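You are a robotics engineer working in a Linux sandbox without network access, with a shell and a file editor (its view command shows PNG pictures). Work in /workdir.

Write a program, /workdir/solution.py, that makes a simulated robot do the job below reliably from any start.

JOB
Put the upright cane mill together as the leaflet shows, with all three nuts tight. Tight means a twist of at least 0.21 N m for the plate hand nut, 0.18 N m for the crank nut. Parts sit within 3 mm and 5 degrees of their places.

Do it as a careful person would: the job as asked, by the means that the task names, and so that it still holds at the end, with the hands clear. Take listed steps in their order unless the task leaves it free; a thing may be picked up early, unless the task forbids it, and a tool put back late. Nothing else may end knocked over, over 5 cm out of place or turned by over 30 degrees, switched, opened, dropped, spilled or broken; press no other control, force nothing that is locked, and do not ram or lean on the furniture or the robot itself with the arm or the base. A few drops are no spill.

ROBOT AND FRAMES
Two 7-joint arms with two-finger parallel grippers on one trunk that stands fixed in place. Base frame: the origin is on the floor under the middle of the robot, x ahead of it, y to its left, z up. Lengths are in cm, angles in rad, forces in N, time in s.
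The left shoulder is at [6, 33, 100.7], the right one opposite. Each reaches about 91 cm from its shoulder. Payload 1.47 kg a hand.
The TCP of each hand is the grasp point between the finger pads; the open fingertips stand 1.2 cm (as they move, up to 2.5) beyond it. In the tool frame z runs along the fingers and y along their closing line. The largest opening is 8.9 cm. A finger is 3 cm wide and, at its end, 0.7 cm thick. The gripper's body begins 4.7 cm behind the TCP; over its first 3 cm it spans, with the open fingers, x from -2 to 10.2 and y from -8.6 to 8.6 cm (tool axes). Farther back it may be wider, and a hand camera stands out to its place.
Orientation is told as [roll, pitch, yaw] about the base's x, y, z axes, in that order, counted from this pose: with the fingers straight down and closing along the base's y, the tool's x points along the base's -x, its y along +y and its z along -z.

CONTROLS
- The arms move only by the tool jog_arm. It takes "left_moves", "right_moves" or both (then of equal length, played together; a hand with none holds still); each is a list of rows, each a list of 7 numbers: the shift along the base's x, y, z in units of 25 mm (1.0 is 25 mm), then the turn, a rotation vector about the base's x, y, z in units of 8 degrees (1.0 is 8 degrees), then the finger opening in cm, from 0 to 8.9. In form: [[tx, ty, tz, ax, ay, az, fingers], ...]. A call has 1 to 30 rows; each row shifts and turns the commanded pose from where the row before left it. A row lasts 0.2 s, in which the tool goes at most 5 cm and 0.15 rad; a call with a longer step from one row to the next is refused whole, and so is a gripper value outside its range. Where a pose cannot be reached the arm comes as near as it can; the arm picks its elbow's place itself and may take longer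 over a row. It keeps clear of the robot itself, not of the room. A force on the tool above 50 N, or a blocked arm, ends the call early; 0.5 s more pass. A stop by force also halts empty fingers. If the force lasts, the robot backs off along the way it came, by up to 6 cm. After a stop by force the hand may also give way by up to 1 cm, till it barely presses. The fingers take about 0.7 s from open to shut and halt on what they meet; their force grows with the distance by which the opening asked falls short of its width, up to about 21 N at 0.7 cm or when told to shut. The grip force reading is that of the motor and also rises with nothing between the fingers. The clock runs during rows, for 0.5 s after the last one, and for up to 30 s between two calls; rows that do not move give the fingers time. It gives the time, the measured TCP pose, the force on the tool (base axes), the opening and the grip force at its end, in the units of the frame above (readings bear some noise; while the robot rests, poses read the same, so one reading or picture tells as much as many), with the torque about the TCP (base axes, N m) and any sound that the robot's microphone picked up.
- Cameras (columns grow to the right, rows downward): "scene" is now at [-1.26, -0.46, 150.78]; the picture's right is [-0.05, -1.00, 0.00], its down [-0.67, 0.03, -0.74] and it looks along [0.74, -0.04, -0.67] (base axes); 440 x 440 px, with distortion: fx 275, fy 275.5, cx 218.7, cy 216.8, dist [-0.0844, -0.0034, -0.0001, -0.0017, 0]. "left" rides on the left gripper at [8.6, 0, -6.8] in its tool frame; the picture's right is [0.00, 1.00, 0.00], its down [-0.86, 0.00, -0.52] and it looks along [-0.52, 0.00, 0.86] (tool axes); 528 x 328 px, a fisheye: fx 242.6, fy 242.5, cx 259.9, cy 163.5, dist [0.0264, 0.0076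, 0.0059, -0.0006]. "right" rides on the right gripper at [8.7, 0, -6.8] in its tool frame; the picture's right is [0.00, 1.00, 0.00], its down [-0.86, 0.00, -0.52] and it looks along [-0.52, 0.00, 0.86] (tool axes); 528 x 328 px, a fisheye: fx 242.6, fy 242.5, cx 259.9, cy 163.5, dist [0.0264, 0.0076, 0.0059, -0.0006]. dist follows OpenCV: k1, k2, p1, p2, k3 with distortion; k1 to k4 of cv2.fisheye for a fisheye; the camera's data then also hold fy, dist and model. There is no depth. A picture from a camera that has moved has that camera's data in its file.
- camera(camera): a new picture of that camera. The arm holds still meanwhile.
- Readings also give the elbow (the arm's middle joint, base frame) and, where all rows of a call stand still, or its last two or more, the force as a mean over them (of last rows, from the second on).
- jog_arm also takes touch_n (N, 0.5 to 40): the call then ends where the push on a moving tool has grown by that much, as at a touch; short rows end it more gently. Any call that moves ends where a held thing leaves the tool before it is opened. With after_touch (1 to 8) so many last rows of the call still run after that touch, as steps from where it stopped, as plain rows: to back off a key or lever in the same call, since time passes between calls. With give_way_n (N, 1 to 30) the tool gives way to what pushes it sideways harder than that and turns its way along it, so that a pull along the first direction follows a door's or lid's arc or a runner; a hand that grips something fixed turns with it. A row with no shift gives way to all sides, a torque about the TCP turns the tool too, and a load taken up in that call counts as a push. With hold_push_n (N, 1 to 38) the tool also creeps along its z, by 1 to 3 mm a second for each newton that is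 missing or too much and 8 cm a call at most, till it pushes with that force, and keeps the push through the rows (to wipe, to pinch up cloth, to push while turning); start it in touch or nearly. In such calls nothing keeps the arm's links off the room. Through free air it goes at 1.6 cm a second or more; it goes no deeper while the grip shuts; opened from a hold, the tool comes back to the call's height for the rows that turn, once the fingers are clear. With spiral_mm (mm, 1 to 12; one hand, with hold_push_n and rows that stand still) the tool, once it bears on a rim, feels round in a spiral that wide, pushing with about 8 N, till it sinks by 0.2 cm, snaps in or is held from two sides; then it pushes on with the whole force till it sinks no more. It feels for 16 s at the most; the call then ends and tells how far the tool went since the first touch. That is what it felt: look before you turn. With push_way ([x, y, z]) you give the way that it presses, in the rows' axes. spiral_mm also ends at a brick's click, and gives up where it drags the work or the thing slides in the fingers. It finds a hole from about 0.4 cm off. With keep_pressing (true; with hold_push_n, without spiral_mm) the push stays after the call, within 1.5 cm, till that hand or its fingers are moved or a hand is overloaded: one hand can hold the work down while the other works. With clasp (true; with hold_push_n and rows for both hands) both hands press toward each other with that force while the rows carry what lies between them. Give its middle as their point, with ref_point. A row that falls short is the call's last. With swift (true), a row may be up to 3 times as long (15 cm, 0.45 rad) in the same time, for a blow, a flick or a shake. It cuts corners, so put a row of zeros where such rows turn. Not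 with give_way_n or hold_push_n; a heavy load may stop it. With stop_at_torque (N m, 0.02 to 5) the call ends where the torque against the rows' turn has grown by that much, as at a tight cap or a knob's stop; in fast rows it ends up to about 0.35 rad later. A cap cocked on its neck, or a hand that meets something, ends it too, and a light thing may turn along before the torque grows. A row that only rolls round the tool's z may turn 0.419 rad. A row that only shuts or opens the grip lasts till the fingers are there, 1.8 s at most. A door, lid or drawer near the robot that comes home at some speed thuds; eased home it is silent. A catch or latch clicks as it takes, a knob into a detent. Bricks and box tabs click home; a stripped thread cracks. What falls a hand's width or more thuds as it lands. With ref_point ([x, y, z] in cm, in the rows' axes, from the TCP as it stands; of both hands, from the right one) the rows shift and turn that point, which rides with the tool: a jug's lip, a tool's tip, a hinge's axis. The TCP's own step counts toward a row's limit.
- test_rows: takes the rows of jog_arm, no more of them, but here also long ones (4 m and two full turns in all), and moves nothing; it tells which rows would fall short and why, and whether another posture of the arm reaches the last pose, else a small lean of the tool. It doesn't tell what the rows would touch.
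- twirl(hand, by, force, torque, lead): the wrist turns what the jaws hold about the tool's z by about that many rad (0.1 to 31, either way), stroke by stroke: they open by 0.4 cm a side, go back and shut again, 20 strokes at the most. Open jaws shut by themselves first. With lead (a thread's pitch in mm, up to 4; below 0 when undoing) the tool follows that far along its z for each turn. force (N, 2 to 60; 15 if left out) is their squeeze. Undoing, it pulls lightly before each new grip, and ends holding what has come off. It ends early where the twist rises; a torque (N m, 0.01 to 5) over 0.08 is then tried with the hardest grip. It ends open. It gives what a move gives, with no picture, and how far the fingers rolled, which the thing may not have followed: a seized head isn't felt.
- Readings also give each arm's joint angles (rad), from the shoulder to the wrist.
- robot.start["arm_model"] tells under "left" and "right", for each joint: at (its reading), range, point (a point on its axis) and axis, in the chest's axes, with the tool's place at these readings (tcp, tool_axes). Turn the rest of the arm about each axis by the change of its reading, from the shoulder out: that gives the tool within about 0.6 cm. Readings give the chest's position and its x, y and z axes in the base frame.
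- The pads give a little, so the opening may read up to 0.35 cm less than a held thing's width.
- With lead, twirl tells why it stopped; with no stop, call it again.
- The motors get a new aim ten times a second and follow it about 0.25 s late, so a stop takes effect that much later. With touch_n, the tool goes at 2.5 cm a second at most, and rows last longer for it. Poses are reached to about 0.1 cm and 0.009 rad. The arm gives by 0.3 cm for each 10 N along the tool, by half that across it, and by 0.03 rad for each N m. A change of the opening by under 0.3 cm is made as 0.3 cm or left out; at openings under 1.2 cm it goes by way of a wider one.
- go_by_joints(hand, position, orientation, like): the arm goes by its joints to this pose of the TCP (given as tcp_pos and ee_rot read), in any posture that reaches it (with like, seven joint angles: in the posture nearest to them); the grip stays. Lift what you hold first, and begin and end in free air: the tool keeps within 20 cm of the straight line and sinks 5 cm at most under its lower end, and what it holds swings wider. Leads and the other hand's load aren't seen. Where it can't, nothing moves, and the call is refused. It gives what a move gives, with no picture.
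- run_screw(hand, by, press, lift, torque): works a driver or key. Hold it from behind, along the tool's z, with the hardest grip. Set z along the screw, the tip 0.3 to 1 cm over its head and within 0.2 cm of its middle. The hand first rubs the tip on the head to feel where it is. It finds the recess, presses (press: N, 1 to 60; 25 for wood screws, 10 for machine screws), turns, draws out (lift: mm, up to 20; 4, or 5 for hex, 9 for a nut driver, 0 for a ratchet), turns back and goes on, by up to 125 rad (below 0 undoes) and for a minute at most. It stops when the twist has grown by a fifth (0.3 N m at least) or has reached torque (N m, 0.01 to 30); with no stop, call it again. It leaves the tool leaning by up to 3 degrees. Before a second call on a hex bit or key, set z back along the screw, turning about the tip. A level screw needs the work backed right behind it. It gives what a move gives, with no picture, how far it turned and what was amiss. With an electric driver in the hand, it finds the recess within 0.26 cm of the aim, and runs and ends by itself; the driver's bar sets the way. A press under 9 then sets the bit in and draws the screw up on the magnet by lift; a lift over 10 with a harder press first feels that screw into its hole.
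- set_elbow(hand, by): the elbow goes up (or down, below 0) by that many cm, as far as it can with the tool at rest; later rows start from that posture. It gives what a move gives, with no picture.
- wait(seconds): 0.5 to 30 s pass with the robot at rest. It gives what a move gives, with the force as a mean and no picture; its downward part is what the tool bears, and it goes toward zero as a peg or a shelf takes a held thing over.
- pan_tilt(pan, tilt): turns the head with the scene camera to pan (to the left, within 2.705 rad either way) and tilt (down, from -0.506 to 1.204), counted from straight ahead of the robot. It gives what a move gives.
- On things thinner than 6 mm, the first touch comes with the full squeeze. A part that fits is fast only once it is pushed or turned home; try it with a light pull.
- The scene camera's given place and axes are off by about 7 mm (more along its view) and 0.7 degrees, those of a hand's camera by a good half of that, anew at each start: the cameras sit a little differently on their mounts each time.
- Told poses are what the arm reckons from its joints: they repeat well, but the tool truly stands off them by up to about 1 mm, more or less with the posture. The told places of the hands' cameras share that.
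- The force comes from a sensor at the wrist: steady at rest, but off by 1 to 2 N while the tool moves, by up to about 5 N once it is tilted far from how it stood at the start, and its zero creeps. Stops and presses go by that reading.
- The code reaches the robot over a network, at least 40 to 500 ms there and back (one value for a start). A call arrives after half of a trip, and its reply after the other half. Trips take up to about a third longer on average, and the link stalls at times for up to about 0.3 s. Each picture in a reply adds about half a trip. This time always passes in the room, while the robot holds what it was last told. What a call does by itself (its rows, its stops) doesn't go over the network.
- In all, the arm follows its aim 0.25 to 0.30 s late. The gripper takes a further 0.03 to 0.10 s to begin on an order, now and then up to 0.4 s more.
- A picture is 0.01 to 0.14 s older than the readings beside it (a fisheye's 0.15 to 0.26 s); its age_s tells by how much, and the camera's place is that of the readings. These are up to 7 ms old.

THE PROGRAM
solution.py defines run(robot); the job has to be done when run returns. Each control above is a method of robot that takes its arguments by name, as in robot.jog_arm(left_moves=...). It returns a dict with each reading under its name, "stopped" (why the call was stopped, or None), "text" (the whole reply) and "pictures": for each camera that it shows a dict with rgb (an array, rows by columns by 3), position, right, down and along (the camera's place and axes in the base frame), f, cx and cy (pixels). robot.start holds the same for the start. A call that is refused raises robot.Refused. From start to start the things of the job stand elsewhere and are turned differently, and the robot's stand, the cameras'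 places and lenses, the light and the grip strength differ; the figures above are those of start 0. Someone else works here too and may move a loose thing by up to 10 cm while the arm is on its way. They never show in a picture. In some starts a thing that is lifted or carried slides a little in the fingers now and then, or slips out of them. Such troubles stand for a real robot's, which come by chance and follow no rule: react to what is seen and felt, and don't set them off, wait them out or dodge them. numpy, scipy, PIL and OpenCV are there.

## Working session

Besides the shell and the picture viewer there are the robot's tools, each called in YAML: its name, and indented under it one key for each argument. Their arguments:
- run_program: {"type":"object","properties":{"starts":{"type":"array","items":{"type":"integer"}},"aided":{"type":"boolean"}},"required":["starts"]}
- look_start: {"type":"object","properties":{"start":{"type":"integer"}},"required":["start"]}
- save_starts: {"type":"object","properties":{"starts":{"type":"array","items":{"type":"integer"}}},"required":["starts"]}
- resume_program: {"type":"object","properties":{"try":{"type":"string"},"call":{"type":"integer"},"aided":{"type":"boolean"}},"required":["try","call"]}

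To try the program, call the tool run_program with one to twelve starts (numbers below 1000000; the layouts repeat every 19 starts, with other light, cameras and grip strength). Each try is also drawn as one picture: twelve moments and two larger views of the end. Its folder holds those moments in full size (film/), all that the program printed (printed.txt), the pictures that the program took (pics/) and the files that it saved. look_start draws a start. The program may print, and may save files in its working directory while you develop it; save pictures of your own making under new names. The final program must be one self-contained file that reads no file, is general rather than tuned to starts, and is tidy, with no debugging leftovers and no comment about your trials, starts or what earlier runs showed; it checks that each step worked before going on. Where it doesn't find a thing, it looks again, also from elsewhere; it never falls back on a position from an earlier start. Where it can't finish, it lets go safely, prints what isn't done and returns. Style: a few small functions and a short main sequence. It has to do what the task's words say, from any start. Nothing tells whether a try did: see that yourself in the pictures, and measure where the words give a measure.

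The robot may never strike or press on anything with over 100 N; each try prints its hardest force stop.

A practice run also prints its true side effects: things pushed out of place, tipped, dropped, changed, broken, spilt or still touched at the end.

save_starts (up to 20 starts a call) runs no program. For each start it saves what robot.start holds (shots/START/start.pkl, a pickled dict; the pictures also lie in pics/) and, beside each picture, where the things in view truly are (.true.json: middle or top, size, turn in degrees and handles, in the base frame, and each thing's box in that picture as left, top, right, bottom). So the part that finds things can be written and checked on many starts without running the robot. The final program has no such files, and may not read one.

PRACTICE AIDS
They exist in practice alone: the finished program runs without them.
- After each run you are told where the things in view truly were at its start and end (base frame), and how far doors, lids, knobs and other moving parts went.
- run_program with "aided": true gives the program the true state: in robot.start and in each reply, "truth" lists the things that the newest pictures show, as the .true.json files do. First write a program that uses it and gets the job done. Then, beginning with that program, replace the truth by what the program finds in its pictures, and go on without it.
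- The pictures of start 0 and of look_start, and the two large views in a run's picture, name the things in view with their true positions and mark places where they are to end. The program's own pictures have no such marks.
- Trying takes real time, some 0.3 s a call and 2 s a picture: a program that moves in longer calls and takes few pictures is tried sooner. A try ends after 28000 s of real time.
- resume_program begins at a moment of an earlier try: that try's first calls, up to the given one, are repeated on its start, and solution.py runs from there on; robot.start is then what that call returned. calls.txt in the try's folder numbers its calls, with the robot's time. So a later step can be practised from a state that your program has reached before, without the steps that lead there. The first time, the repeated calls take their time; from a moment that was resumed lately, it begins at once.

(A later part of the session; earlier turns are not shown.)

```bash
cd /workdir && cat src/5_steps.py dev/devtail.py dev/exp.py; cat lg2.sh; cat dev/off.py; cat dev/t2.py
```

```text
# ---------------------------------------------------------------- the steps

def set_ring(hand, ring, seat, depth, heading):
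    points = take_ring(hand, ring)
    carry(hand, ring, seat + depth * UP, heading, points)
    held_place(hand, ring, 0)
    push_home(hand, ring, seat, depth)


def fit_bush(hand, socket, level, entry, heading):
    seat = hand.mill(socket, level - 1.2)
    set_ring(hand, BUSH, seat, entry - level + 1.2, heading)
    leave(hand, BUSH, seat)


def fit_sleeve(hand, stud):
    """The fingers stay above the gears; the sleeve slides the last bit down its stud."""
    set_ring(hand, SLEEVE, hand.mill(stud, 2.3), STUD_TOP - 2.3, 20)
    leave(hand, SLEEVE, hand.mill(stud))


def fit_guide(hand):
    place = next(place for part, place in survey(hand, steel_parts, GUIDE) if part is GUIDE)
    hand.opening = 3
    place = look_closer(hand, GUIDE, place, place[3], 5)
    hand.go(place[:3] + 5 * UP, place[3])
    grasp(hand, GUIDE, place)
    seat = hand.mill(GUIDE_SOCKET, -1.6)
    carry(hand, GUIDE, seat + 1.6 * UP, hand.base[3], posts(hand, []))
    held_place(hand, GUIDE, hand.heading)
    push_home(hand, GUIDE, seat, 1.6)
    leave(hand, GUIDE, seat)


def take_roller(hand, driving):
    """Take a roller; the driving one is told by feeling for its long shaft. Gives the yaw of its teeth."""
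    gears = [place for part, place in survey(hand, steel_parts, ROLLER, 2) if part is ROLLER]
    for gear in sorted(gears, key=lambda gear: -gear[1]):
        hand.opening = WIDE
        gear = look_closer(hand, ROLLER, gear, 0, 8.5)
        teeth = tooth_yaw(hand.look(), gear)
        log("teeth", teeth)
        hand.opening = 3
        hand.go(gear[:3] + 8.5 * UP)
        hand.go(gear[:3] + 3.8 * UP, step=1)
        has_shaft = hand.grip(0) > 0.4
        hand.grip(3)
        if has_shaft == driving:
            grasp(hand, ROLLER, gear)
            return teeth
    raise Trouble("the roller that comes next is not to be seen")


def fit_roller(hand, socket):
    driving, seat = not socket.any(), hand.mill(socket, -1.0)
    wanted = hand.base[3] + 90
    if not driving:
        gear = np.array([*hand.mill(SOCKETS[0], ROLLER.height - 1.0), 0])
        hand.opening = WIDE
        gear = look_closer(hand, ROLLER, gear, 0, 9)
        wanted = 2 * bearing(seat - gear[:3]) - tooth_yaw(hand.look(), gear) + TOOTH / 2
    heading = wrap(wanted - take_roller(hand, driving) + 5, TOOTH) - 5
    log("wanted", wanted, heading)
    depth = 7.2 if driving else 2.0
    carry(hand, ROLLER, seat + depth * UP, heading, posts(hand, []))
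    held_place(hand, ROLLER, 0)
    push_home(hand, ROLLER, seat, 2.0)
    leave(hand, ROLLER, seat)


def line_up(hand, part, yaw):
    """Steer by the held part as it is seen in the fingers, and turn it square with the mill."""
    seen = held_place(hand, part, yaw)
    hand.steer_by(seen[:3] - part.height * UP)
    hand.go(None, hand.heading + hand.base[3] - seen[3])


def fit_plate(hand):
    place = survey(hand, plates, PLATE)[0][1]
    hand.opening = 3
    hand.travel(on(place, RIB + 5 * UP), place[3] - 90, PLATE.tilt)
    seen = fit(hand.look(), CASTING, place, 0.5)
    log("plate", seen)
    if seen.quality < 0.5:
        raise Trouble("the top plate is no longer where it was")
    hand.go(on(seen.place, RIB + 3 * UP), seen.place[3] - 90)
    grasp(hand, PLATE, seen.place, RIB)
    seat = hand.mill(SOCKETS[0], PLATE_TOP - PLATE.height)
    carry(hand, PLATE, hand.mill(SOCKETS[0], SHAFT_TOP), hand.base[3] - 90, posts(hand, []))
    line_up(hand, PLATE, hand.base[3])
    push_home(hand, PLATE, seat, SHAFT_TOP - PLATE_TOP + PLATE.height)
    leave(hand, PLATE, seat)


def twist(hand, axis):
    """The torque on the tool about an upright axis, in N m."""
    return hand.read("ft_torque")[2] + np.cross(hand.read("tcp_pos") - axis, hand.read("contact_force"))[2] / 100


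def wrench(hand, nut, seat, first, last):
    """Turn on slowly while the fingers ride over the nut's corners; gives the twist that it bore."""
    idle = twist(hand, seat)
    hand.grip(0)
    felt = []
    for heading in np.arange(first - 5, last, -5):
        hand.move(seat, heading, swing=1.5)
        felt.append(twist(hand, seat))
    hand.grip(nut.width + 0.9)
    felt = felt - np.linspace(idle, twist(hand, seat), len(felt))
    log("wrench", felt)
    return np.sort(felt)[-3]


def screw_down(hand, nut, seat, thread, pitch, tight):
    """Run the held nut down its thread, stroke by stroke, and tighten it."""
    first, last = hand.heading, -35
    hand.move(None, last, hold_push_n=3, push_way=[0, 0, -1])
    foot, hard_turns = np.array([*hand.point()[:2], seat[2] + thread]), 0
    for stroke in range(34):
        hand.grip(nut.width + 0.9)
        hand.go(foot, first)
        if not hard_turns:
            if hand.grip(0) < nut.width - 0.45:
                raise Trouble(f"the {nut.name} is not on its thread")
            foot[2] = max(seat[2], foot[2] - pitch * (first - last) / 360)
            hard_turns = int(bool(hand.move(foot, last, stop_at_torque=0.12)))
            if hard_turns: log("stroke", stroke, foot - seat)
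        elif wrench(hand, nut, foot, first, first - 100) < tight:
            hard_turns = 0
        elif hard_turns == 2:
            return
        else:
            hard_turns = 2
    raise Trouble(f"the {nut.name} does not get tight")


def fit_hand_nut(hand, stud):
    seat = hand.mill(stud, PLATE_TOP)
    set_ring(hand, HAND_NUT, seat + 0.7 * UP, 0.9, 95)
    hand.taken_from = None
    screw_down(hand, HAND_NUT, seat, 0.7, 0.125, 0.21)
    leave(hand, HAND_NUT, seat)


def fetch_crank(hand, place, points):
    """Bring the crank by its knob to a free place, with its arm pointing away."""
    knob = on(place, KNOB - 2.2 * UP)
    hand.opening = 4
    hand.travel(knob + 4 * UP, best_heading(hand, knob, 30, 4, points, range(-40, 41, 10))[1], 30)
    seen = fit(hand.look(), OUTLINES[CRANK], place, 0.5)
    log("fetch", seen)
    if seen.quality < 0.35:
        raise Trouble("the crank is no longer where it was")
    grasp(hand, CRANK._replace(hold=3.2), np.array([*on(seen.place, KNOB * [1, 0, 0]), 0]))
    spots_free = [hand.table(hand.mill([-5, y, 0])) for y in (-21, -29, -37)]
    spot = max(spots_free, key=lambda spot: min(8, *(apart(points, spot - [x, 0, 0]).min() for x in (0, 4, 8))))
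    hand.rise(spot[2] + 4.5, step=0.8)
    hand.go(spot + 4.5 * UP)
    hand.go(None, np.clip(hand.heading - wrap(place[3]), -90, 110))
    hand.move(spot - 0.3 * UP, step=0.2, touch_n=3)
    hand.release()


def fit_crank(hand):
    """Set the crank on its square, and turn it round to where the other hand can hold the knob."""
    for _ in range(3):
        things = survey(hand, small_parts, CRANK, 2)
        place = next(place for part, place in things if part is CRANK)
        points = posts(hand, [thing for thing in things if thing[0] is not CRANK])
        if abs(wrap(place[3])) < 60 and best_heading(hand, on(place, [2.8, 0, -0.5]), 20, 3.8, points, [place[3]])[0] > 0.5:
            break
        fetch_crank(hand, place, points)
    hand.opening = WIDE
    place = look_closer(hand, CRANK, place, place[3], 6)
    hand.opening = 3.8
    hand.go(on(place, [2.8, 0, 6]), place[3])
    grasp(hand, CRANK, place, [2.8, 0, 0])
    seat = hand.mill(SOCKETS[0], CRANK_TOP - CRANK.height)
    hand.rise(seat[2] + 4.5)
    hand.go(seat + 4.5 * UP, hand.base[3])
    line_up(hand, CRANK, hand.heading)
    hand.go(seat + 3.4 * UP, step=1)
    hand.move(seat - 0.2 * UP, step=0.15, touch_n=3)
    for swing in -10, 10, -25, 25, -45, 45:
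        log("crank", hand.point() - seat)
        if hand.point()[2] < seat[2] + 0.35:
            break
        if hand.point()[2] > seat[2] + 1.8:
            hand.jog(hand.still(3), hold_push_n=4, spiral_mm=3, push_way=[0, 0, -1])
        else:
            hand.move(None, swing, swing=1.5, hold_push_n=3, push_way=[0, 0, -1])
    else:
        raise Trouble("the crank does not go onto its square")
    hand.go(None, KNOB_HELD_AT, swing=5)
    hand.release()
    hand.rise(seat[2] + 7)
    sits(hand, CRANK, seat, KNOB_HELD_AT)


KNOB_HELD_AT = 85


def hold_knob(hand):
    """Fork the fingers loosely round the crank's knob, so that the rollers cannot turn."""
    knob = hand.mill(turn(KNOB_HELD_AT) @ KNOB, CRANK_TOP - 1.6)
    hand.opening = 5
    hand.go(knob + [-8, 14, 6], -80, 85)
    hand.go(knob + [0, 8, 0], -85)
    hand.go(knob + [0, -1.2, 0], step=1)
    if hand.grip(0) < 1.8:
        raise Trouble("the crank's knob is not between the fingers")
    hand.grip(2.7)


def fit_crank_nut(hand, helper):
    seat = hand.mill(SOCKETS[0], CRANK_TOP)
    hand.park()
    hold_knob(helper)
    try:
        set_ring(hand, CRANK_NUT, seat + 0.58 * UP, 0.62, 95)
        hand.taken_from = None
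        screw_down(hand, CRANK_NUT, seat, 0.58, 0.1, 0.18)
    finally:
        helper.grip(5)
        helper.go(helper.point() + [0, 10, 1])
        helper.park()
    hand.go(seat, 85)
    hand.grip(0)
    hand.go(seat, 85 - KNOB_HELD_AT + 1, swing=4)
    leave(hand, CRANK_NUT, seat)


def attempt(step, hand, *details):
    """Do a step; after a mishap, get clear and begin it anew."""
    for tries_left in range(3, -1, -1):
        try:
            log("STEP", step.__name__, hand.robot.n)
            return step(hand, *details)
        except (Trouble, hand.robot.Refused) as trouble:
            print(trouble)
            log("TROUBLE", trouble, hand.robot.n)
            put_back(hand)
            if not tries_left:
                raise


def assemble(robot):
    left, right = Hand(robot, "left"), Hand(robot, "right")
    right.unfold()
    left.unfold()
    calibrate(right, find_base(right))
    calibrate(left, right.base)
    steps = [*[(fit_bush, right, socket, 0, 0, 0) for socket in SOCKETS],
             (fit_guide, left),
             *[(fit_roller, left, socket) for socket in SOCKETS],
             *[(fit_sleeve, right, stud) for stud in STUDS],
             (fit_plate, left),
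             (fit_bush, right, SOCKETS[0], PLATE_TOP, SHAFT_TOP, 0),
             *[(fit_bush, right, socket, PLATE_TOP, JOURNAL_TOP, 80) for socket in SOCKETS[1:]],
             *[(fit_hand_nut, right, stud) for stud in STUDS],
             (fit_crank, right),
             (fit_crank_nut, right, left)]
    for hand, its_steps in itertools.groupby(steps, key=lambda step: step[1]):
        for step in its_steps:
            attempt(*step)
        hand.park()

# ---- dev only
np.set_printoptions(precision=2, suppress=True, linewidth=200)
def log(*a):
    with open('log.txt','a') as f: print(*a,file=f)
class Spy:
    def __init__(s,robot): s.r=robot;s.start=robot.start;s.Refused=robot.Refused;s.n=0;s.truth=None
    def __getattr__(s,name):
        fn=getattr(s.r,name)
        def call(**k):
            r=fn(**k);s.n+=1
            if 'truth' in r: s.truth=r['truth']
            h=k.get('hand') or k.get('camera') or ('left' if 'left_moves' in k else 'right')
            if name=='camera': log(f'  #{s.n} camera {h}');return r
            if name=='test_rows': log(r['text']);return r
            o={a:b for a,b in k.items() if not a.endswith('_moves') and a not in('hand','like','position','orientation','push_way')}
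            extra=[l for l in r['text'].split('\n') if not l.startswith(('t:','left_','right_','chest','head','left joints','right joints','truth'))]
            f=lambda v:' '.join(map(str,v))
            log(f"  #{s.n} {name[:3]} {h[0]} t{r['t']} [{f(r[h+'_tcp_pos'])}] [{f(r[h+'_ee_rot'])}] F[{f(r[h+'_contact_force'])}] T[{f(r[h+'_ft_torque'])}] w{r[h+'_width']} g{r[h+'_grip_force']}",o or '',*extra)
            return r
        return call
def truth(robot,name,near=None):
    t=robot.truth;t=t['things'] if isinstance(t,dict) else (t or [])
    for x in t:
        if name in x['name'] and (near is None or apart(x['centre'],near)<(4.5 if name=='crank' else 2.5)): log('TRUTH',x['name'],x['centre'],x['yaw'],x['tilt'],x['foot_top_z'])
CAL={11:{'right':[70.68221, -3.02775, 77.43088, -0.00751, 0.00264, 0.2514, 0.02731, -0.00098, 0.00652, 0.00247],'left':[70.66248, -2.95476, 77.33067, -0.1235, 0.0073, -0.08024, 0.06386, -0.0004, -0.00299, 0.00011]}}
def restore(robot,start):
    hs=[]
    for n in('left','right'):
        h=Hand(robot,n);c=np.array(CAL[start][n]);h.base,h.mount=c[:4],c[4:]
        h.heading=wrap(bearing(h.aim[1][:,1])+90);h.tilt=np.degrees(np.arcsin(h.aim[1][2,0]));h.opening=0 if h.read('grip_force')>10 else min(8.9,float(h.read('width')));hs.append(h)
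    return hs
def run(robot):
    try: assemble(Spy(robot))
    except Trouble as t: print('GAVE UP',t)
#!/bin/sh
grep -E "^[^ ]|stopped|sound" $1/log.txt | sed -e 's/^TRUTH/ ||/' -e 's/; the commanded.*//' -e 's/\(\.[0-9][0-9][0-9]\)[0-9]*/\1/g' -e 's/np.float64//g' -e 's/the force on the tool changed by as much as was asked/TOUCH/' -e 's/stopped in row \([0-9]*\) ([a-z]* hand):/@\1/' | awk '/^ \|\|/{printf "%s",$0;next}{printf "\n%s",$0}' | cut -c1-${2:-240}
import sys,glob,json,re
sys.path.insert(0,'/workdir/dev')
exec(''.join(open(f).read() for f in sorted(glob.glob('/workdir/src/*.py'))))
from vis0 import load,save
np.set_printoptions(precision=2,suppress=True,linewidth=200)
log=print
exec(open('/workdir/dev/off.py').read())
import time
for s in (0,8,10,13,16,18):
    for f in sorted(glob.glob(f'runs/006_start{s}/pics/*_right.png'))[1:]:
        v=View(load(f),np.zeros(6))
        t=time.time();r=find_rings(v,np.array([68,-30,74.]),25);c=find_crank(v,np.array([68,-30,74.]),25)
        print(s,[sum(k is K for k,p in r) for K in RINGS],[p.round(1) for k,p in c],find_casting(v,77,True),round(time.time()-t,1),end=' ')
    v=View(load(sorted(glob.glob(f'runs/006_start{s}/pics/*_left.png'))[1]),np.zeros(6))
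    print('\n    ',find_casting(v,75,False),[round(tooth_yaw(v,g)%TOOTH,1) for g in find_steel(v,ROLLER,np.array([68,25,82.8]),22)],find_steel(v,GUIDE,np.array([68,25,82.5]),22))
M=np.array([0.0073, -0.08024, 0.06386, -0.0004, -0.00299, 0.00011])
for n,z in[(129,82.8),(152,82.8),(172,82.8),(168,84.9),(189,84.9),(209,84.9)]:
    v=View(load(f'runs/007_start11/pics/{n}_left.png'),M)
    print(n,[(g[:2],round(tooth_yaw(v,g),1)) for g in find_steel(v,ROLLER,np.array([*v.eye[:2],z]),22)],find_steel(v,GUIDE,np.array([*v.eye[:2],z-.3 if z<83 else 83.6]),22))
```

```bash
cd /workdir; cat dev/vis0.py; cat mont.py; ls runs | tail -20; ls runs/017_start24 runs/017_start24/pics | head -120
```

```text
import numpy as np, cv2, json, glob
from PIL import Image
from scipy.spatial.transform import Rotation as Rot
from scipy.optimize import least_squares
from scipy.ndimage import map_coordinates
np.set_printoptions(precision=3,suppress=True,linewidth=170)
def load(path):
    d=json.load(open(path[:-4]+'.json'))
    d={k:(np.array(v) if isinstance(v,list) else v) for k,v in d.items()}
    d['rgb']=np.array(Image.open(path).convert('RGB'));d['path']=path
    return d
class View:
    def __init__(s,pic,fix=np.zeros(6)):
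        s.pic=pic;s.rgb=pic['rgb'].astype(np.float32);s.set(fix)
    def set(s,fix):
        p=s.pic;fix=np.r_[fix,np.zeros(10-len(fix))]
        A=Rot.from_matrix(np.array([p['right'],p['down'],p['along']]).T).as_matrix()
        s.o=p['position']+A@fix[:3];s.A=A@Rot.from_rotvec(fix[3:6]).as_matrix()
        s.f=np.array([p['f'],p['fy']])*(1+fix[6]);s.c=np.array([p['cx'],p['cy']])+fix[7:9];s.k=np.array(p['dist'])+[fix[9],0,0,0]
        return s
    def px(s,P):
        q=(np.asarray(P,float)-s.o)@s.A;r=np.hypot(q[...,0],q[...,1])+1e-12;t=np.arctan2(r,q[...,2])
        d=t*np.polyval([*s.k[::-1],1],t*t)
        return q[...,:2]*(d/r)[...,None]*s.f+s.c
    def ray(s,uv):
        n=(np.asarray(uv,float)-s.c)/s.f;d=np.linalg.norm(n,axis=-1,keepdims=True)+1e-12;t=d
        for _ in range(8): t=d/np.polyval([*s.k[::-1],1],t*t)
        return np.concatenate([n/d*np.sin(t),np.cos(t)],-1)@s.A.T
    def at(s,uv,z):
        r=s.ray(uv);return s.o+r*((z-s.o[2])/r[...,2:])
    def sample(s,P):
        uv=s.px(P).astype(np.float32)
        return cv2.remap(s.rgb,uv[...,0],uv[...,1],cv2.INTER_CUBIC)
    def top(s,c,half,res=.05):
        hx,hy=(half,half) if np.isscalar(half) else half
        X,Y=np.meshgrid(c[0]+np.arange(hx,-hx-1e-9,-res),c[1]+np.arange(hy,-hy-1e-9,-res),indexing='ij')
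        return s.sample(np.dstack([X,Y,np.full_like(X,c[2])]))
def circle(v,c,r,wt,reach=(.6,.25,.2),n=48):
    c=np.array(c,float);a=np.arange(n)*2*np.pi/n;D=np.c_[np.cos(a),np.sin(a),0*a]
    for h in reach:
        t=np.arange(-h,h+.01,.02)
        g=np.diff(v.sample(c+D[:,None]*(r+t)[None,:,None])@np.array(wt,np.float32),axis=1)
        g=cv2.GaussianBlur(g,(9,1),2)
        m=g.max(1);w=np.clip(g-.6*m[:,None],0,None);e=(w*(t[:-1]+.01)).sum(1)/(w.sum(1)+1e-9)
        ok=m>.3*np.percentile(m,75)
        A=np.c_[D[:,:2],np.ones(n)];W=ok*1.
        for sc in (.3,.15,.08,.05,.04,.04):
            x=np.linalg.lstsq(A*W[:,None],e*W,rcond=None)[0];res=e-A@x;W=ok/(1+(res/sc)**2)
        c[:2]+=x[:2]
    return c,r+x[2],np.mean(ok&(abs(res)<.05))
def tri(obs):
    A=np.zeros((3,3));b=np.zeros(3)
    for v,uv in obs:
        r=v.ray(uv);M=np.eye(3)-np.outer(r,r);A+=M;b+=M@v.o
    return np.linalg.solve(A,b)
def save(ims,cols=4,name='m.png'):
    ims=[np.clip(i,0,255).astype(np.uint8) for i in ims];h=max(i.shape[0] for i in ims);w=max(i.shape[1] for i in ims)
    W=np.zeros((h*((len(ims)+cols-1)//cols),w*min(cols,len(ims)),3),np.uint8)
    for k,i in enumerate(ims): W[k//cols*h:k//cols*h+i.shape[0],k%cols*w:k%cols*w+i.shape[1]]=i if i.ndim==3 else i[...,None]
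    Image.fromarray(W).save('/workdir/'+name)
def side(v,xy,z0,z1,half=2,res=.02):
    d=np.array([*(np.array(xy)-v.o[:2]),0]);d/=np.linalg.norm(d);u=np.array([d[1],-d[0],0])
    Z,U=np.meshgrid(np.arange(z1,z0-1e-9,-res),np.arange(-half,half+1e-9,res),indexing='ij')
    im=v.sample(np.array([*xy,0])+U[...,None]*u+Z[...,None]*[0,0,1.]);im=np.ascontiguousarray(np.clip(im,0,255).astype(np.uint8))
    for z in np.arange(np.ceil(z0),z1+.01,.5):
        r=int(round((z1-z)/res));cv2.line(im,(0,r),(25 if z%1==0 else 12,r),(255,255,0));im[r,::8]=(255,255,0) if z%1==0 else im[r,::8]
        if z%1==0: cv2.putText(im,str(int(z)),(2,r-2),0,.4,(255,255,0))
    for t in np.arange(-int(half),half,1): im[::8,int(round((t+half)/res))]=(255,0,255)
    return im
def topg(v,c,half,res=.02):
    hx,hy=(half,half) if np.isscalar(half) else half
    im=np.ascontiguousarray(np.clip(v.top(c,half,res),0,255).astype(np.uint8))
    for t in np.arange(-int(hx),hx,1): im[int(round((t+hx)/res)),::8 if t else 3]=(255,0,255)
    for t in np.arange(-int(hy),hy,1): im[::8 if t else 3,int(round((t+hy)/res))]=(255,0,255)
    return im
import sys
from PIL import Image, ImageDraw
# usage: mont.py out scale cols [crop=l,t,r,b] files
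out,sc,cols=sys.argv[1],float(sys.argv[2]),int(sys.argv[3]);fs=sys.argv[4:];crop=None
if fs[0].startswith('crop='): crop=tuple(map(int,fs[0][5:].split(',')));fs=fs[1:]
ims=[]
for f in fs:
    m=Image.open(f).convert('RGB')
    if crop: m=m.crop(crop)
    if '_left' in f or '_right' in f: pass
    m=m.resize((int(m.width*sc),int(m.height*sc)),Image.LANCZOS)
    ImageDraw.Draw(m).text((2,2),f.split('/')[-1],fill=(255,255,0));ims.append(m)
w=max(m.width for m in ims);h=max(m.height for m in ims)
W=Image.new('RGB',(w*min(cols,len(ims)),h*((len(ims)+cols-1)//cols)))
for i,m in enumerate(ims): W.paste(m,((i%cols)*w,(i//cols)*h))
W.save(out)
006_start13
006_start16
006_start18
006_start8
007_start11
008_start11
009_start11
010_start11
011_start11
012_start11
013_start11
014_start11
015_start11
016_start11
017_start24
017_start29
017_start32
017_start35
017_start37
017_start38
runs/017_start24:
calls.txt
film
film.png
log.txt
pics
printed.txt
solution.py

runs/017_start24/pics:
000_left.json
000_left.png
000_right.json
000_right.png
000_scene.json
000_scene.png
005_right.json
005_right.png
008_right.json
008_right.png
010_right.json
010_right.png
013_right.json
013_right.png
015_right.json
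015_right.png
018_right.json
018_right.png
020_right.json
020_right.png
023_right.json
023_right.png
025_right.json
025_right.png
031_left.json
031_left.png
033_left.json
033_left.png
036_left.json
036_left.png
038_left.json
038_left.png
041_left.json
041_left.png
043_left.json
043_left.png
046_left.json
046_left.png
048_left.json
048_left.png
053_right.json
053_right.png
056_right.json
056_right.png
060_right.json
060_right.png
066_right.json
066_right.png
069_right.json
069_right.png
073_right.json
073_right.png
082_right.json
082_right.png
088_right.json
088_right.png
092_right.json
092_right.png
094_right.json
094_right.png
098_right.json
098_right.png
107_right.json
107_right.png
111_right.json
111_right.png
117_right.json
117_right.png
121_right.json
121_right.png
123_right.json
123_right.png
126_right.json
126_right.png
136_right.json
136_right.png
141_right.json
141_right.png
146_left.json
146_left.png
149_left.json
149_left.png
160_left.json
160_left.png
165_left.json
165_left.png
169_left.json
169_left.png
171_left.json
171_left.png
174_left.json
174_left.png
175_left.json
175_left.png
189_left.json
189_left.png
195_left.json
195_left.png
199_left.json
199_left.png
200_left.json
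200_left.png
203_left.json
203_left.png
205_left.json
205_left.png
209_left.json
209_left.png
210_left.json
210_left.png
```

```bash
cd /workdir && ./lg2.sh runs/017_start29 200 | tail -50; echo; ./lg2.sh runs/017_start38 200 | tail -30
```

```text
STEP fit_bush 40
survey [('bush', [75.6, -37.5]), ('bush', [64.0, -25.7]), ('leeve', [61.2, -38.6]), ('d nut', [59.7, -11.5]), ('bush', [62.7, -19.9]), ('bush', [52.4, -24.3]), ('d nut', [70.9, -24.1]), ('bush', [55.8
choice 1.5 0
grasp bush [ 75.07 -37.23  76.17   0.  ] 0.0 [-0.26  0.    4.03]
held bush [70.75 -2.82 85.71] [0.01 0.06] 0.0 0.03 1.0 || brass bush [70.7, -3.0, 84.6] -59.0 0 [83.5, 85.8]
  #56 jog r t99.5 [70.34 -2.8 81.33] [0.003 0.171 3.136] F[-0.6 -0.2 0.0] T[0.01 0.01 -0.01] w2.68 g27.3 {'touch_n': 3} @12 TOUCH
touch [-0.01 -0.03  1.14]
sits bush 0.67 || brass bush [70.7, -2.9, 78.4] -59.0 0 [77.3, 79.6]
  #58 jog r t102.8 [70.25 -2.91 80.47] [-0.005 0.167 3.135] F[-0.6 -0.5 1.2] T[0.04 0.0 0.0] w2.68 g27.5 {'hold_push_n': 8, 'spiral_mm': 3} the right tool went since the first touch: [-0.09, -0.13, -0
spiral [-0.12 -0.11  0.28]
  #59 jog r t104.2 [70.24 -2.88 80.48] [-0.005 0.176 -3.142] F[0.1 0.1 0.5] T[0.02 0.02 -0.02] w2.68 g26.8 {'touch_n': 3} @4 TOUCH
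touch [-0.09 -0.08  0.29]
sits bush 1.0 || brass bush [70.6, -3.0, 77.3] -60.0 0 [76.2, 78.4]
STEP fit_bush 62
survey [('bush', [63.9, -25.6]), ('d nut', [59.6, -11.4]), ('leeve', [61.2, -38.4]), ('bush', [52.3, -24.2]), ('d nut', [70.8, -24.0]), ('bush', [55.8, -33.7]), ('bush', [62.6, -19.8]), ('bush', [57.2
choice 1.5 0
grasp bush [ 52.15 -24.14  76.17   0.  ] 0.0 [-0.26  0.    3.96]
held bush [67.59 -6.65 81.48] [-0.06  0.08] 0.0 0.03 1.0 || brass bush [67.4, -6.8, 80.3] -94.0 0 [79.2, 81.4]
  #80 jog r t143.7 [67.18 -6.67 80.45] [0.0 0.175 3.142] F[-0.1 -0.4 0.5] T[0.08 -0.01 0.0] w2.68 g26.9 {'touch_n': 3} @18 TOUCH
touch [ 0.03 -0.04  0.33]
sits bush 0.46 || brass bush [67.5, -6.8, 77.5] -94.0 0 [76.4, 78.6]
spiral [-0.14 -0.08  0.35]
  #83 jog r t162.5 [67.01 -6.68 80.46] [0.0 0.174 -3.126] F[0.4 -0.3 0.3] T[0.05 0.0 0.0] w2.68 g27.3 {'touch_n': 3} @3 TOUCH
touch [-0.15 -0.04  0.34]
sits bush 0.67 || brass bush [67.3, -6.8, 77.5] -94.0 2 [76.4, 78.7]
  #85 jog r t171.6 [66.97 -6.79 80.48] [-0.014 0.188 -3.131] F[0.6 0.3 0.9] T[0.08 0.02 0.0] w2.68 g26.9 {'hold_push_n': 8, 'spiral_mm': 3} the right tool went since the first touch: [-0.06, -0.11, 0.
spiral [-0.13 -0.1   0.37]
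  #86 jog r t173.0 [66.99 -6.73 80.47] [0.007 0.178 -3.14] F[0.4 0.1 0.5] T[0.09 0.0 -0.02] w2.68 g27.0 {'touch_n': 3} @4 TOUCH
touch [-0.15 -0.13  0.35]
sits bush 0.58 || brass bush [67.3, -6.9, 77.6] -95.0 2 [76.4, 78.7]
spiral [-0.16 -0.1   0.36]
  #89 jog r t191.5 [66.95 -6.75 80.46] [-0.001 0.175 -3.133] F[0.3 -0.3 0.5] T[0.09 0.03 -0.01] w2.64 g26.6 {'touch_n': 3} @3 TOUCH
touch [-0.2  -0.11  0.34]
sits bush 0.5 || brass bush [67.3, -6.9, 77.6] -99.0 6 [76.3, 78.8]
spiral [-0.19 -0.15  0.34]
TROUBLE the bush does not go home 91

  #186 jog l t311.6 [66.56 -6.96 87.88] [0.0 0.352 -3.009] F[0.4 -0.1 -1.5] T[-0.03 0.04 0.0] w1.0 g27.6 {'touch_n': 3} @25 TOUCH
touch [ 0.09 -0.   -0.01]
sits roller 0.58 || side roller [67.5, -6.8, 82.0] -83.0 0 [76.4, 87.5]
STEP fit_roller 189
closer roller Fit(place=array([70.68, -3.19, 84.86,  0.  ]), swell=(0.001), quality=(0.916))
survey [('oller', [71.2, 20.5])]
closer roller Fit(place=array([70.96, 20.4 , 82.76, -0.  ]), swell=(-0.006), quality=(0.952))
teeth 12.668
grasp roller [70.96 20.4  82.76 -0.  ] 0.0 [-3.16  0.   11.22]
wanted 258.684 -11.127
held roller [67.4   0.83 88.82] [-0.09 -0.25] -0.0 -0.01 0.51 || side roller [67.4, 0.8, 85.9] -101.0 0 [80.3, 91.5]
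  #217 jog l t357.7 [66.49 1.04 87.99] [-0.005 0.353 2.943] F[0.4 0.0 -1.1] T[-0.04 0.02 -0.01] w1.0 g27.3 {'touch_n': 3} @25 TOUCH
touch [0.   0.09 0.02]
sits roller 0.6 || side roller [67.4, 0.9, 82.0] -101.0 0 [76.4, 87.5]
STEP fit_sleeve 222
survey [('bush', [52.8, -10.9]), ('bush', [70.3, -17.9]), ('d nut', [58.1, -13.9]), ('bush', [52.3, -24.2]), ('leeve', [72.3, -33.7]), ('d nut', [67.6, -24.8]), ('k nut', [59.1, -35.0]), ('crank', [79
choice 1.5 0
TROUBLE the spacer sleeve is no longer where it was 229
STEP fit_sleeve 231
survey [('bush', [70.2, -17.9]), ('bush', [52.7, -10.9]), ('d nut', [58.0, -13.9]), ('bush', [52.2, -24.2]), ('leeve', [72.2, -33.7]), ('d nut', [67.5, -24.9]), ('k nut', [59.0, -35.0]), ('crank', [79
choice 1.5 0
TROUBLE the spacer sleeve is no longer where it was 239
STEP fit_sleeve 241
survey [('bush', [52.8, -11.0]), ('bush', [70.3, -18.0]), ('bush', [52.3, -24.2]), ('d nut', [58.1, -14.0]), ('d nut', [67.6, -24.9]), ('leeve', [72.3, -33.7]), ('k nut', [59.1, -35.0]), ('crank', [79
choice 1.5 0
TROUBLE the spacer sleeve is no longer where it was 249
STEP fit_sleeve 251
survey [('bush', [70.3, -17.9]), ('bush', [52.8, -10.9]), ('d nut', [58.1, -14.0]), ('bush', [52.3, -24.2]), ('leeve', [72.3, -33.7]), ('d nut', [67.6, -24.8]), ('k nut', [59.1, -35.0]), ('crank', [79
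choice 1.5 0
TROUBLE the spacer sleeve is no longer where it was 259
```

```bash
cd /workdir && for s in 24 29 32 35 37 38; do echo == $s; grep -E -B1 -A2 "^touch" runs/017_start$s/log.txt | grep -E "^touch|touch_n" | head -8 | cut -c1-120; done; grep -E "#(7[0-9]|8[0-3]) " runs/017_start29/log.txt | cut -c1-330
```

```text
== 24
  #66 jog r t125.6 [70.24 -3.01 80.16] [-0.002 0.174 3.14] F[0.8 0.6 -0.1] T[-0.07 0.11 -0.02] w2.69 g28.2 {'touch_n': 3
touch [ 0.05 -0.03  0.  ]
  #87 jog r t166.6 [66.92 -6.78 81.27] [-0.002 0.176 -3.14] F[0.9 0.4 -0.9] T[-0.05 0.13 -0.02] w2.55 g27.9 {'touch_n': 
touch [0.   0.03 1.02]
  #90 jog r t178.6 [66.87 -6.84 80.16] [0.003 0.173 3.14] F[0.9 0.4 1.2] T[-0.04 0.13 -0.02] w2.55 g27.8 {'touch_n': 3}
touch [-0.06 -0.05 -0.09]
  #111 jog r t216.7 [67.03 0.91 80.17] [-0.002 0.176 -3.142] F[1.0 0.2 1.6] T[-0.09 0.16 -0.01] w2.69 g27.2 {'touch_n': 
touch [0.03 0.06 0.  ]
== 29
  #56 jog r t99.5 [70.34 -2.8 81.33] [0.003 0.171 3.136] F[-0.6 -0.2 0.0] T[0.01 0.01 -0.01] w2.68 g27.3 {'touch_n': 3} 
touch [-0.01 -0.03  1.14]
  #59 jog r t104.2 [70.24 -2.88 80.48] [-0.005 0.176 -3.142] F[0.1 0.1 0.5] T[0.02 0.02 -0.02] w2.68 g26.8 {'touch_n': 3
touch [-0.09 -0.08  0.29]
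  #80 jog r t143.7 [67.18 -6.67 80.45] [0.0 0.175 3.142] F[-0.1 -0.4 0.5] T[0.08 -0.01 0.0] w2.68 g26.9 {'touch_n': 3} s
touch [ 0.03 -0.04  0.33]
  #83 jog r t162.5 [67.01 -6.68 80.46] [0.0 0.174 -3.126] F[0.4 -0.3 0.3] T[0.05 0.0 0.0] w2.68 g27.3 {'touch_n': 3} sto
touch [-0.15 -0.04  0.34]
== 32
  #57 jog r t101.3 [70.19 -3.04 80.24] [0.002 0.175 3.142] F[-0.1 0.0 0.3] T[-0.02 0.02 0.0] w2.59 g28.0 {'touch_n': 3} 
touch [0.03 0.01 0.01]
  #88 jog r t159.6 [66.97 -6.86 80.19] [-0.002 0.173 3.142] F[0.2 0.0 -0.1] T[0.01 0.02 0.0] w2.62 g28.4 {'touch_n': 3} 
touch [ 0.04  0.03 -0.02]
  #109 jog r t196.1 [67.05 0.85 80.18] [0.0 0.174 -3.142] F[0.1 -0.1 0.3] T[0.01 0.0 0.0] w2.55 g28.2 {'touch_n': 3} sto
touch [ 0.07  0.08 -0.03]
  #130 jog l t236.0 [65.84 -2.94 83.59] [0.002 0.351 -3.136] F[-0.7 -0.2 -0.1] T[-0.06 -0.18 -0.01] w1.33 g27.9 {'touch_
touch [ 0.   -0.01 -0.01]
== 35
  #70 jog r t131.7 [70.19 -3.01 80.22] [0.0 0.175 3.142] F[-0.4 0.2 1.8] T[-0.03 -0.01 0.0] w2.65 g27.8 {'touch_n': 3}
touch [ 0.02 -0.04 -0.03]
  #104 jog r t196.3 [67.01 -6.76 80.69] [0.002 0.175 3.14] F[-0.4 0.3 0.2] T[-0.03 -0.08 0.0] w2.55 g28.1 {'touch_n': 3}
touch [0.05 0.03 0.44]
  #107 jog r t205.2 [66.91 -6.9 80.59] [0.002 0.171 3.14] F[0.0 0.6 0.6] T[-0.01 -0.09 0.0] w2.55 g27.9 {'touch_n': 3} s
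touch [-0.06 -0.11  0.34]
  #110 jog r t214.1 [66.9 -6.89 80.54] [0.002 0.178 -3.14] F[-0.2 0.4 0.7] T[-0.04 -0.07 0.0] w2.55 g27.6 {'touch_n': 3}
touch [-0.05 -0.1   0.29]
== 37
  #57 jog r t111.7 [70.15 -3.01 81.13] [-0.004 0.176 3.14] F[0.2 0.3 -0.5] T[-0.05 0.03 0.0] w2.59 g28.0 {'touch_n': 3} 
touch [-0.    0.03  0.99]
  #60 jog r t120.6 [70.09 -3.13 80.16] [-0.005 0.176 3.138] F[0.6 0.2 0.8] T[-0.03 -0.02 0.0] w2.56 g28.5 {'touch_n': 3}
touch [-0.06 -0.08  0.02]
  #98 jog r t193.2 [66.91 -6.85 80.14] [0.002 0.176 3.142] F[-0.2 0.1 1.7] T[-0.07 0.07 0.0] w2.59 g28.0 {'touch_n': 3}
touch [0.   0.01 0.  ]
  #143 jog r t279.6 [67.0 0.85 80.24] [0.0 0.178 -3.14] F[-0.7 0.2 2.2] T[-0.13 0.02 0.0] w2.59 g27.8 {'touch_n': 3}
touch [0.06 0.06 0.01]
== 38
  #57 jog r t94.8 [70.15 -2.95 81.18] [0.0 0.174 3.141] F[-0.2 0.3 -0.2] T[-0.05 0.09 0.0] w2.67 g28.4 {'touch_n': 3} st
touch [-0.03 -0.02  1.09]
  #60 jog r t99.4 [70.08 -3.0 80.15] [-0.002 0.178 3.14] F[0.3 0.4 0.6] T[-0.02 0.04 0.0] w2.67 g28.0 {'touch_n': 3} sto
touch [-0.09 -0.07  0.06]
  #81 jog r t137.6 [67.03 -6.8 81.25] [0.0 0.174 -3.142] F[-0.2 0.1 -0.2] T[-0.04 0.05 -0.02] w2.67 g27.6 {'touch_n': 3}
touch [ 0.02 -0.03  1.17]
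  #84 jog r t142.1 [66.95 -6.78 80.14] [0.0 0.176 3.141] F[0.4 0.7 0.6] T[-0.1 0.09 -0.03] w2.67 g28.0 {'touch_n': 3} st
touch [-0.05 -0.01  0.06]
  #70 camera right
  #71 jog r t127.5 [51.72 -24.06 77.92] [0.0 0.175 -3.142] F[0.1 -0.3 0.3] T[0.06 0.04 0.0] w3.87 g0.0 
  #72 jog r t128.9 [51.72 -24.06 77.92] [0.0 0.175 -3.142] F[-0.2 -0.3 0.4] T[0.07 0.0 0.0] w2.68 g26.1 
  #73 jog r t131.2 [51.71 -24.08 82.38] [0.002 0.176 -3.142] F[0.0 -0.3 -0.2] T[0.04 0.02 -0.01] w2.68 g26.9 
  #74 jog r t132.6 [57.35 -24.03 82.31] [0.002 0.175 -3.142] F[0.1 -0.1 -0.3] T[0.01 0.03 -0.01] w2.68 g27.3 
  #75 jog r t134.9 [57.29 -6.62 82.31] [-0.002 0.175 -3.142] F[-0.3 -0.1 0.0] T[0.02 -0.01 -0.02] w2.68 g27.2 
  #76 jog r t136.1 [57.37 -6.67 83.32] [-0.002 0.175 -3.142] F[0.1 -0.2 -0.4] T[0.03 0.03 -0.01] w2.68 g26.8 
  #77 jog r t138.0 [67.16 -6.66 83.23] [-0.002 0.175 -3.14] F[0.1 -0.3 -0.3] T[0.06 0.04 -0.01] w2.68 g26.5 
  #78 camera right
  #79 jog r t139.4 [67.12 -6.68 82.5] [-0.002 0.175 -3.14] F[0.0 -0.5 -0.3] T[0.07 0.01 0.0] w2.68 g26.8 
  #80 jog r t143.7 [67.18 -6.67 80.45] [0.0 0.175 3.142] F[-0.1 -0.4 0.5] T[0.08 -0.01 0.0] w2.68 g26.9 {'touch_n': 3} stopped in row 18 (right hand): the force on the tool changed by as much as was asked; the commanded pose now lies on the row's line, as far along as the tool got
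  #81 camera right
  #82 jog r t161.2 [66.99 -6.69 80.47] [0.007 0.18 -3.117] F[4.9 -1.3 7.5] T[0.16 0.03 0.08] w2.68 g26.5 {'hold_push_n': 8, 'spiral_mm': 3} the right tool went since the first touch: [-0.2, -0.02, 0.02]
  #83 jog r t162.5 [67.01 -6.68 80.46] [0.0 0.174 -3.126] F[0.4 -0.3 0.3] T[0.05 0.0 0.0] w2.68 g27.3 {'touch_n': 3} stopped in row 3 (right hand): the force on the tool changed by as much as was asked; the commanded pose now lies on the row's line, as far along as the tool got
```

```bash
cd /workdir && ls runs/017_start29/pics | grep png | tail -12; ls runs/017_start38/pics | grep png | tail -4; python3 mont.py m.png 1.5 2 runs/017_start29/pics/081_right.png runs/017_start29/pics/078_right.png runs/017_start38/pics/229_right.png runs/017_start24/pics/$(ls runs/017_start24/pics | grep png | tail -1)
```

```text
060_right.png
069_right.png
073_right.png
079_right.png
083_right.png
085_right.png
089_right.png
098_right.png
102_right.png
106_right.png
110_right.png
114_right.png
288_right.png
294_right.png
296_right.png
299_right.pngTraceback (most recent call last):
  File "/workdir/mont.py", line 8, in <module>
    m=Image.open(f).convert('RGB')
      ~~~~~~~~~~^^^
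    fp = builtins.open(filename, "rb")
FileNotFoundError: [Errno 2] No such file or directory: 'runs/017_start29/pics/081_right.png'
```

View /workdir/m.png

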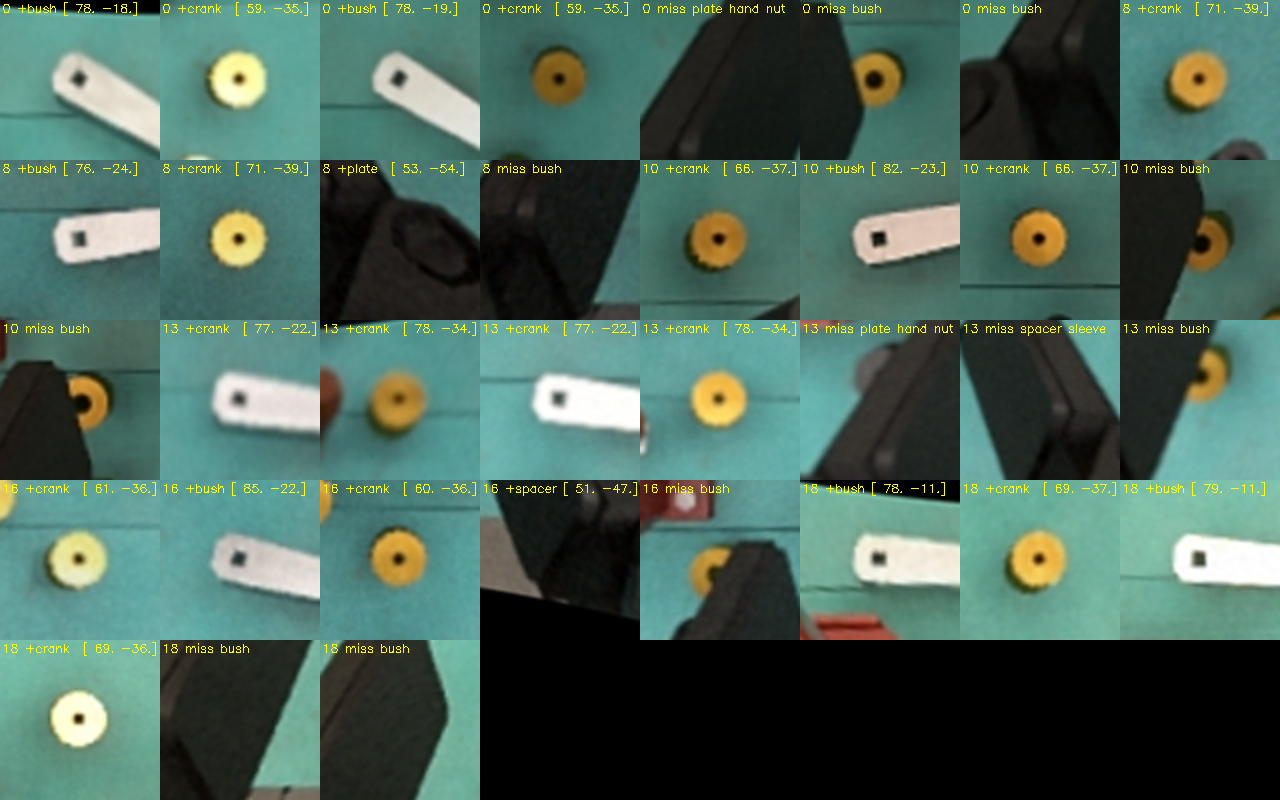

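```bash
cd /workdir && tail -5 runs/017_start29/calls.txt | cut -c1-150; python3 mont.py m.png 1.5 2 runs/017_start29/pics/098_right.png runs/017_start29/pics/102_right.png runs/017_start38/pics/299_right.png runs/017_start24/pics/$(ls runs/017_start24/pics | grep png | tail -1); grep -E "#(9[0-9]|10[0-9]|11[0-2]) |^grasp|^held|^sits|TRUTH" runs/017_start35/log.txt | sed -n '8,45p' | cut -c1-200
```

```text
88 190.3 s jog_arm
89 191.5 s jog_arm
90 191.6 s camera
91 208.9 s jog_arm
92 211.3 s jog_arm
  #90 jog r t171.0 [64.33 -30.99 99.58] [0.004 0.539 -3.14] F[0.1 0.2 -1.3] T[-0.02 -0.1 -0.01] w8.83 g0.0 
  #91 camera right
  #92 jog r t173.8 [62.98 -23.87 98.67] [0.0 0.178 3.14] F[-0.1 0.4 0.0] T[-0.06 -0.03 -0.01] w3.84 g0.2 
  #93 jog r t176.4 [62.98 -23.84 80.64] [0.0 0.178 3.141] F[-0.2 -0.1 -0.1] T[0.02 -0.04 0.01] w3.84 g0.1 
  #94 camera right
  #95 jog r t179.0 [62.93 -24.0 78.04] [0.0 0.178 3.14] F[-0.1 0.2 0.2] T[-0.03 -0.02 0.0] w3.84 g0.0 
  #96 jog r t180.6 [62.93 -24.0 78.05] [0.0 0.178 3.14] F[-0.3 0.3 0.0] T[-0.05 -0.06 -0.01] w2.55 g28.0 
grasp bush [ 63.37 -23.95  76.2    0.  ] 0.0 [-0.28  0.    4.06]
  #97 jog r t183.0 [62.93 -23.97 82.58] [0.0 0.169 3.14] F[-0.3 0.3 -0.5] T[-0.04 -0.04 -0.01] w2.55 g28.2 
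  #98 jog r t184.6 [57.17 -24.03 82.55] [0.0 0.175 3.14] F[-0.1 0.3 -0.7] T[-0.03 -0.02 -0.01] w2.55 g28.1 
  #99 jog r t187.0 [57.15 -6.73 82.56] [0.0 0.175 3.14] F[-0.4 0.4 -0.7] T[-0.06 -0.07 -0.01] w2.55 g27.7 
  #100 jog r t188.4 [57.18 -6.79 83.47] [0.0 0.176 3.14] F[-0.3 0.6 -0.6] T[-0.08 -0.05 -0.02] w2.55 g28.0 
  #101 jog r t190.4 [66.98 -6.84 83.41] [0.002 0.175 3.14] F[-0.6 0.6 -0.5] T[-0.09 -0.1 -0.02] w2.55 g27.5 
  #102 camera right
held bush [67.41 -6.85 81.56] [ 0.26 -0.05] 0.0 0.01 1.0
TRUTH brass bush [67.4, -6.9, 80.1] -108.0 4 [78.9, 81.3]
  #103 jog r t192.2 [66.98 -6.76 82.66] [0.002 0.175 3.14] F[-0.3 0.4 -0.4] T[-0.05 -0.05 -0.01] w2.55 g27.7 
  #104 jog r t196.3 [67.01 -6.76 80.69] [0.002 0.175 3.14] F[-0.4 0.3 0.2] T[-0.03 -0.08 0.0] w2.55 g28.1 {'touch_n': 3} stopped in row 17 (right hand): the force on the tool changed by as much as was
  #105 camera right
sits bush 0.88
TRUTH brass bush [67.4, -6.8, 77.4] -108.0 3 [76.2, 78.6]
  #106 jog r t203.6 [66.85 -6.92 80.59] [-0.012 0.193 3.124] F[0.0 0.9 0.4] T[-0.07 -0.01 -0.01] w2.55 g27.6 {'hold_push_n': 8, 'spiral_mm': 3} the right tool went since the first touch: [-0.17, -0.19
  #107 jog r t205.2 [66.91 -6.9 80.59] [0.002 0.171 3.14] F[0.0 0.6 0.6] T[-0.01 -0.09 0.0] w2.55 g27.9 {'touch_n': 3} stopped in row 4 (right hand): the force on the tool changed by as much as was as
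  #108 camera right
sits bush 0.92
TRUTH brass bush [67.4, -6.9, 77.3] -108.0 0 [76.2, 78.4]
  #109 jog r t212.4 [66.85 -6.91 80.55] [-0.007 0.195 3.133] F[0.1 0.2 0.2] T[-0.02 -0.09 0.0] w2.55 g27.9 {'hold_push_n': 8, 'spiral_mm': 3} the right tool went since the first touch: [-0.14, -0.06, 
  #110 jog r t214.1 [66.9 -6.89 80.54] [0.002 0.178 -3.14] F[-0.2 0.4 0.7] T[-0.04 -0.07 0.0] w2.55 g27.6 {'touch_n': 3} stopped in row 4 (right hand): the force on the tool changed by as much as was 
  #111 jog r t215.7 [66.9 -6.89 80.54] [0.002 0.178 -3.14] F[-0.1 0.1 0.4] T[-0.01 -0.02 0.0] w3.47 g0.0 
  #112 jog r t217.5 [66.93 -6.86 82.84] [0.002 0.17 -3.14] F[-0.4 0.4 0.1] T[-0.05 -0.06 -0.01] w3.47 g0.1 
sits bush 1.0
TRUTH brass bush [67.3, -6.9, 77.3] -108.0 0 [76.2, 78.4]
grasp bush [ 64.38 -30.81  76.2    0.  ] 90.0 [-0.28  0.    4.1 ]
held bush [67.44  0.84 81.55] [-0.05 -0.05] 0.0 0.03 1.0
TRUTH brass bush [67.5, 0.8, 80.5] 161.0 1 [79.4, 81.6]
sits bush 1.0
TRUTH brass bush [67.5, 0.8, 77.3] 161.0 0 [76.2, 78.4]
grasp cane guide [70.98 14.13 82.51 -0.61] -0.6103677089008456 [-1.88  0.    7.55]
```

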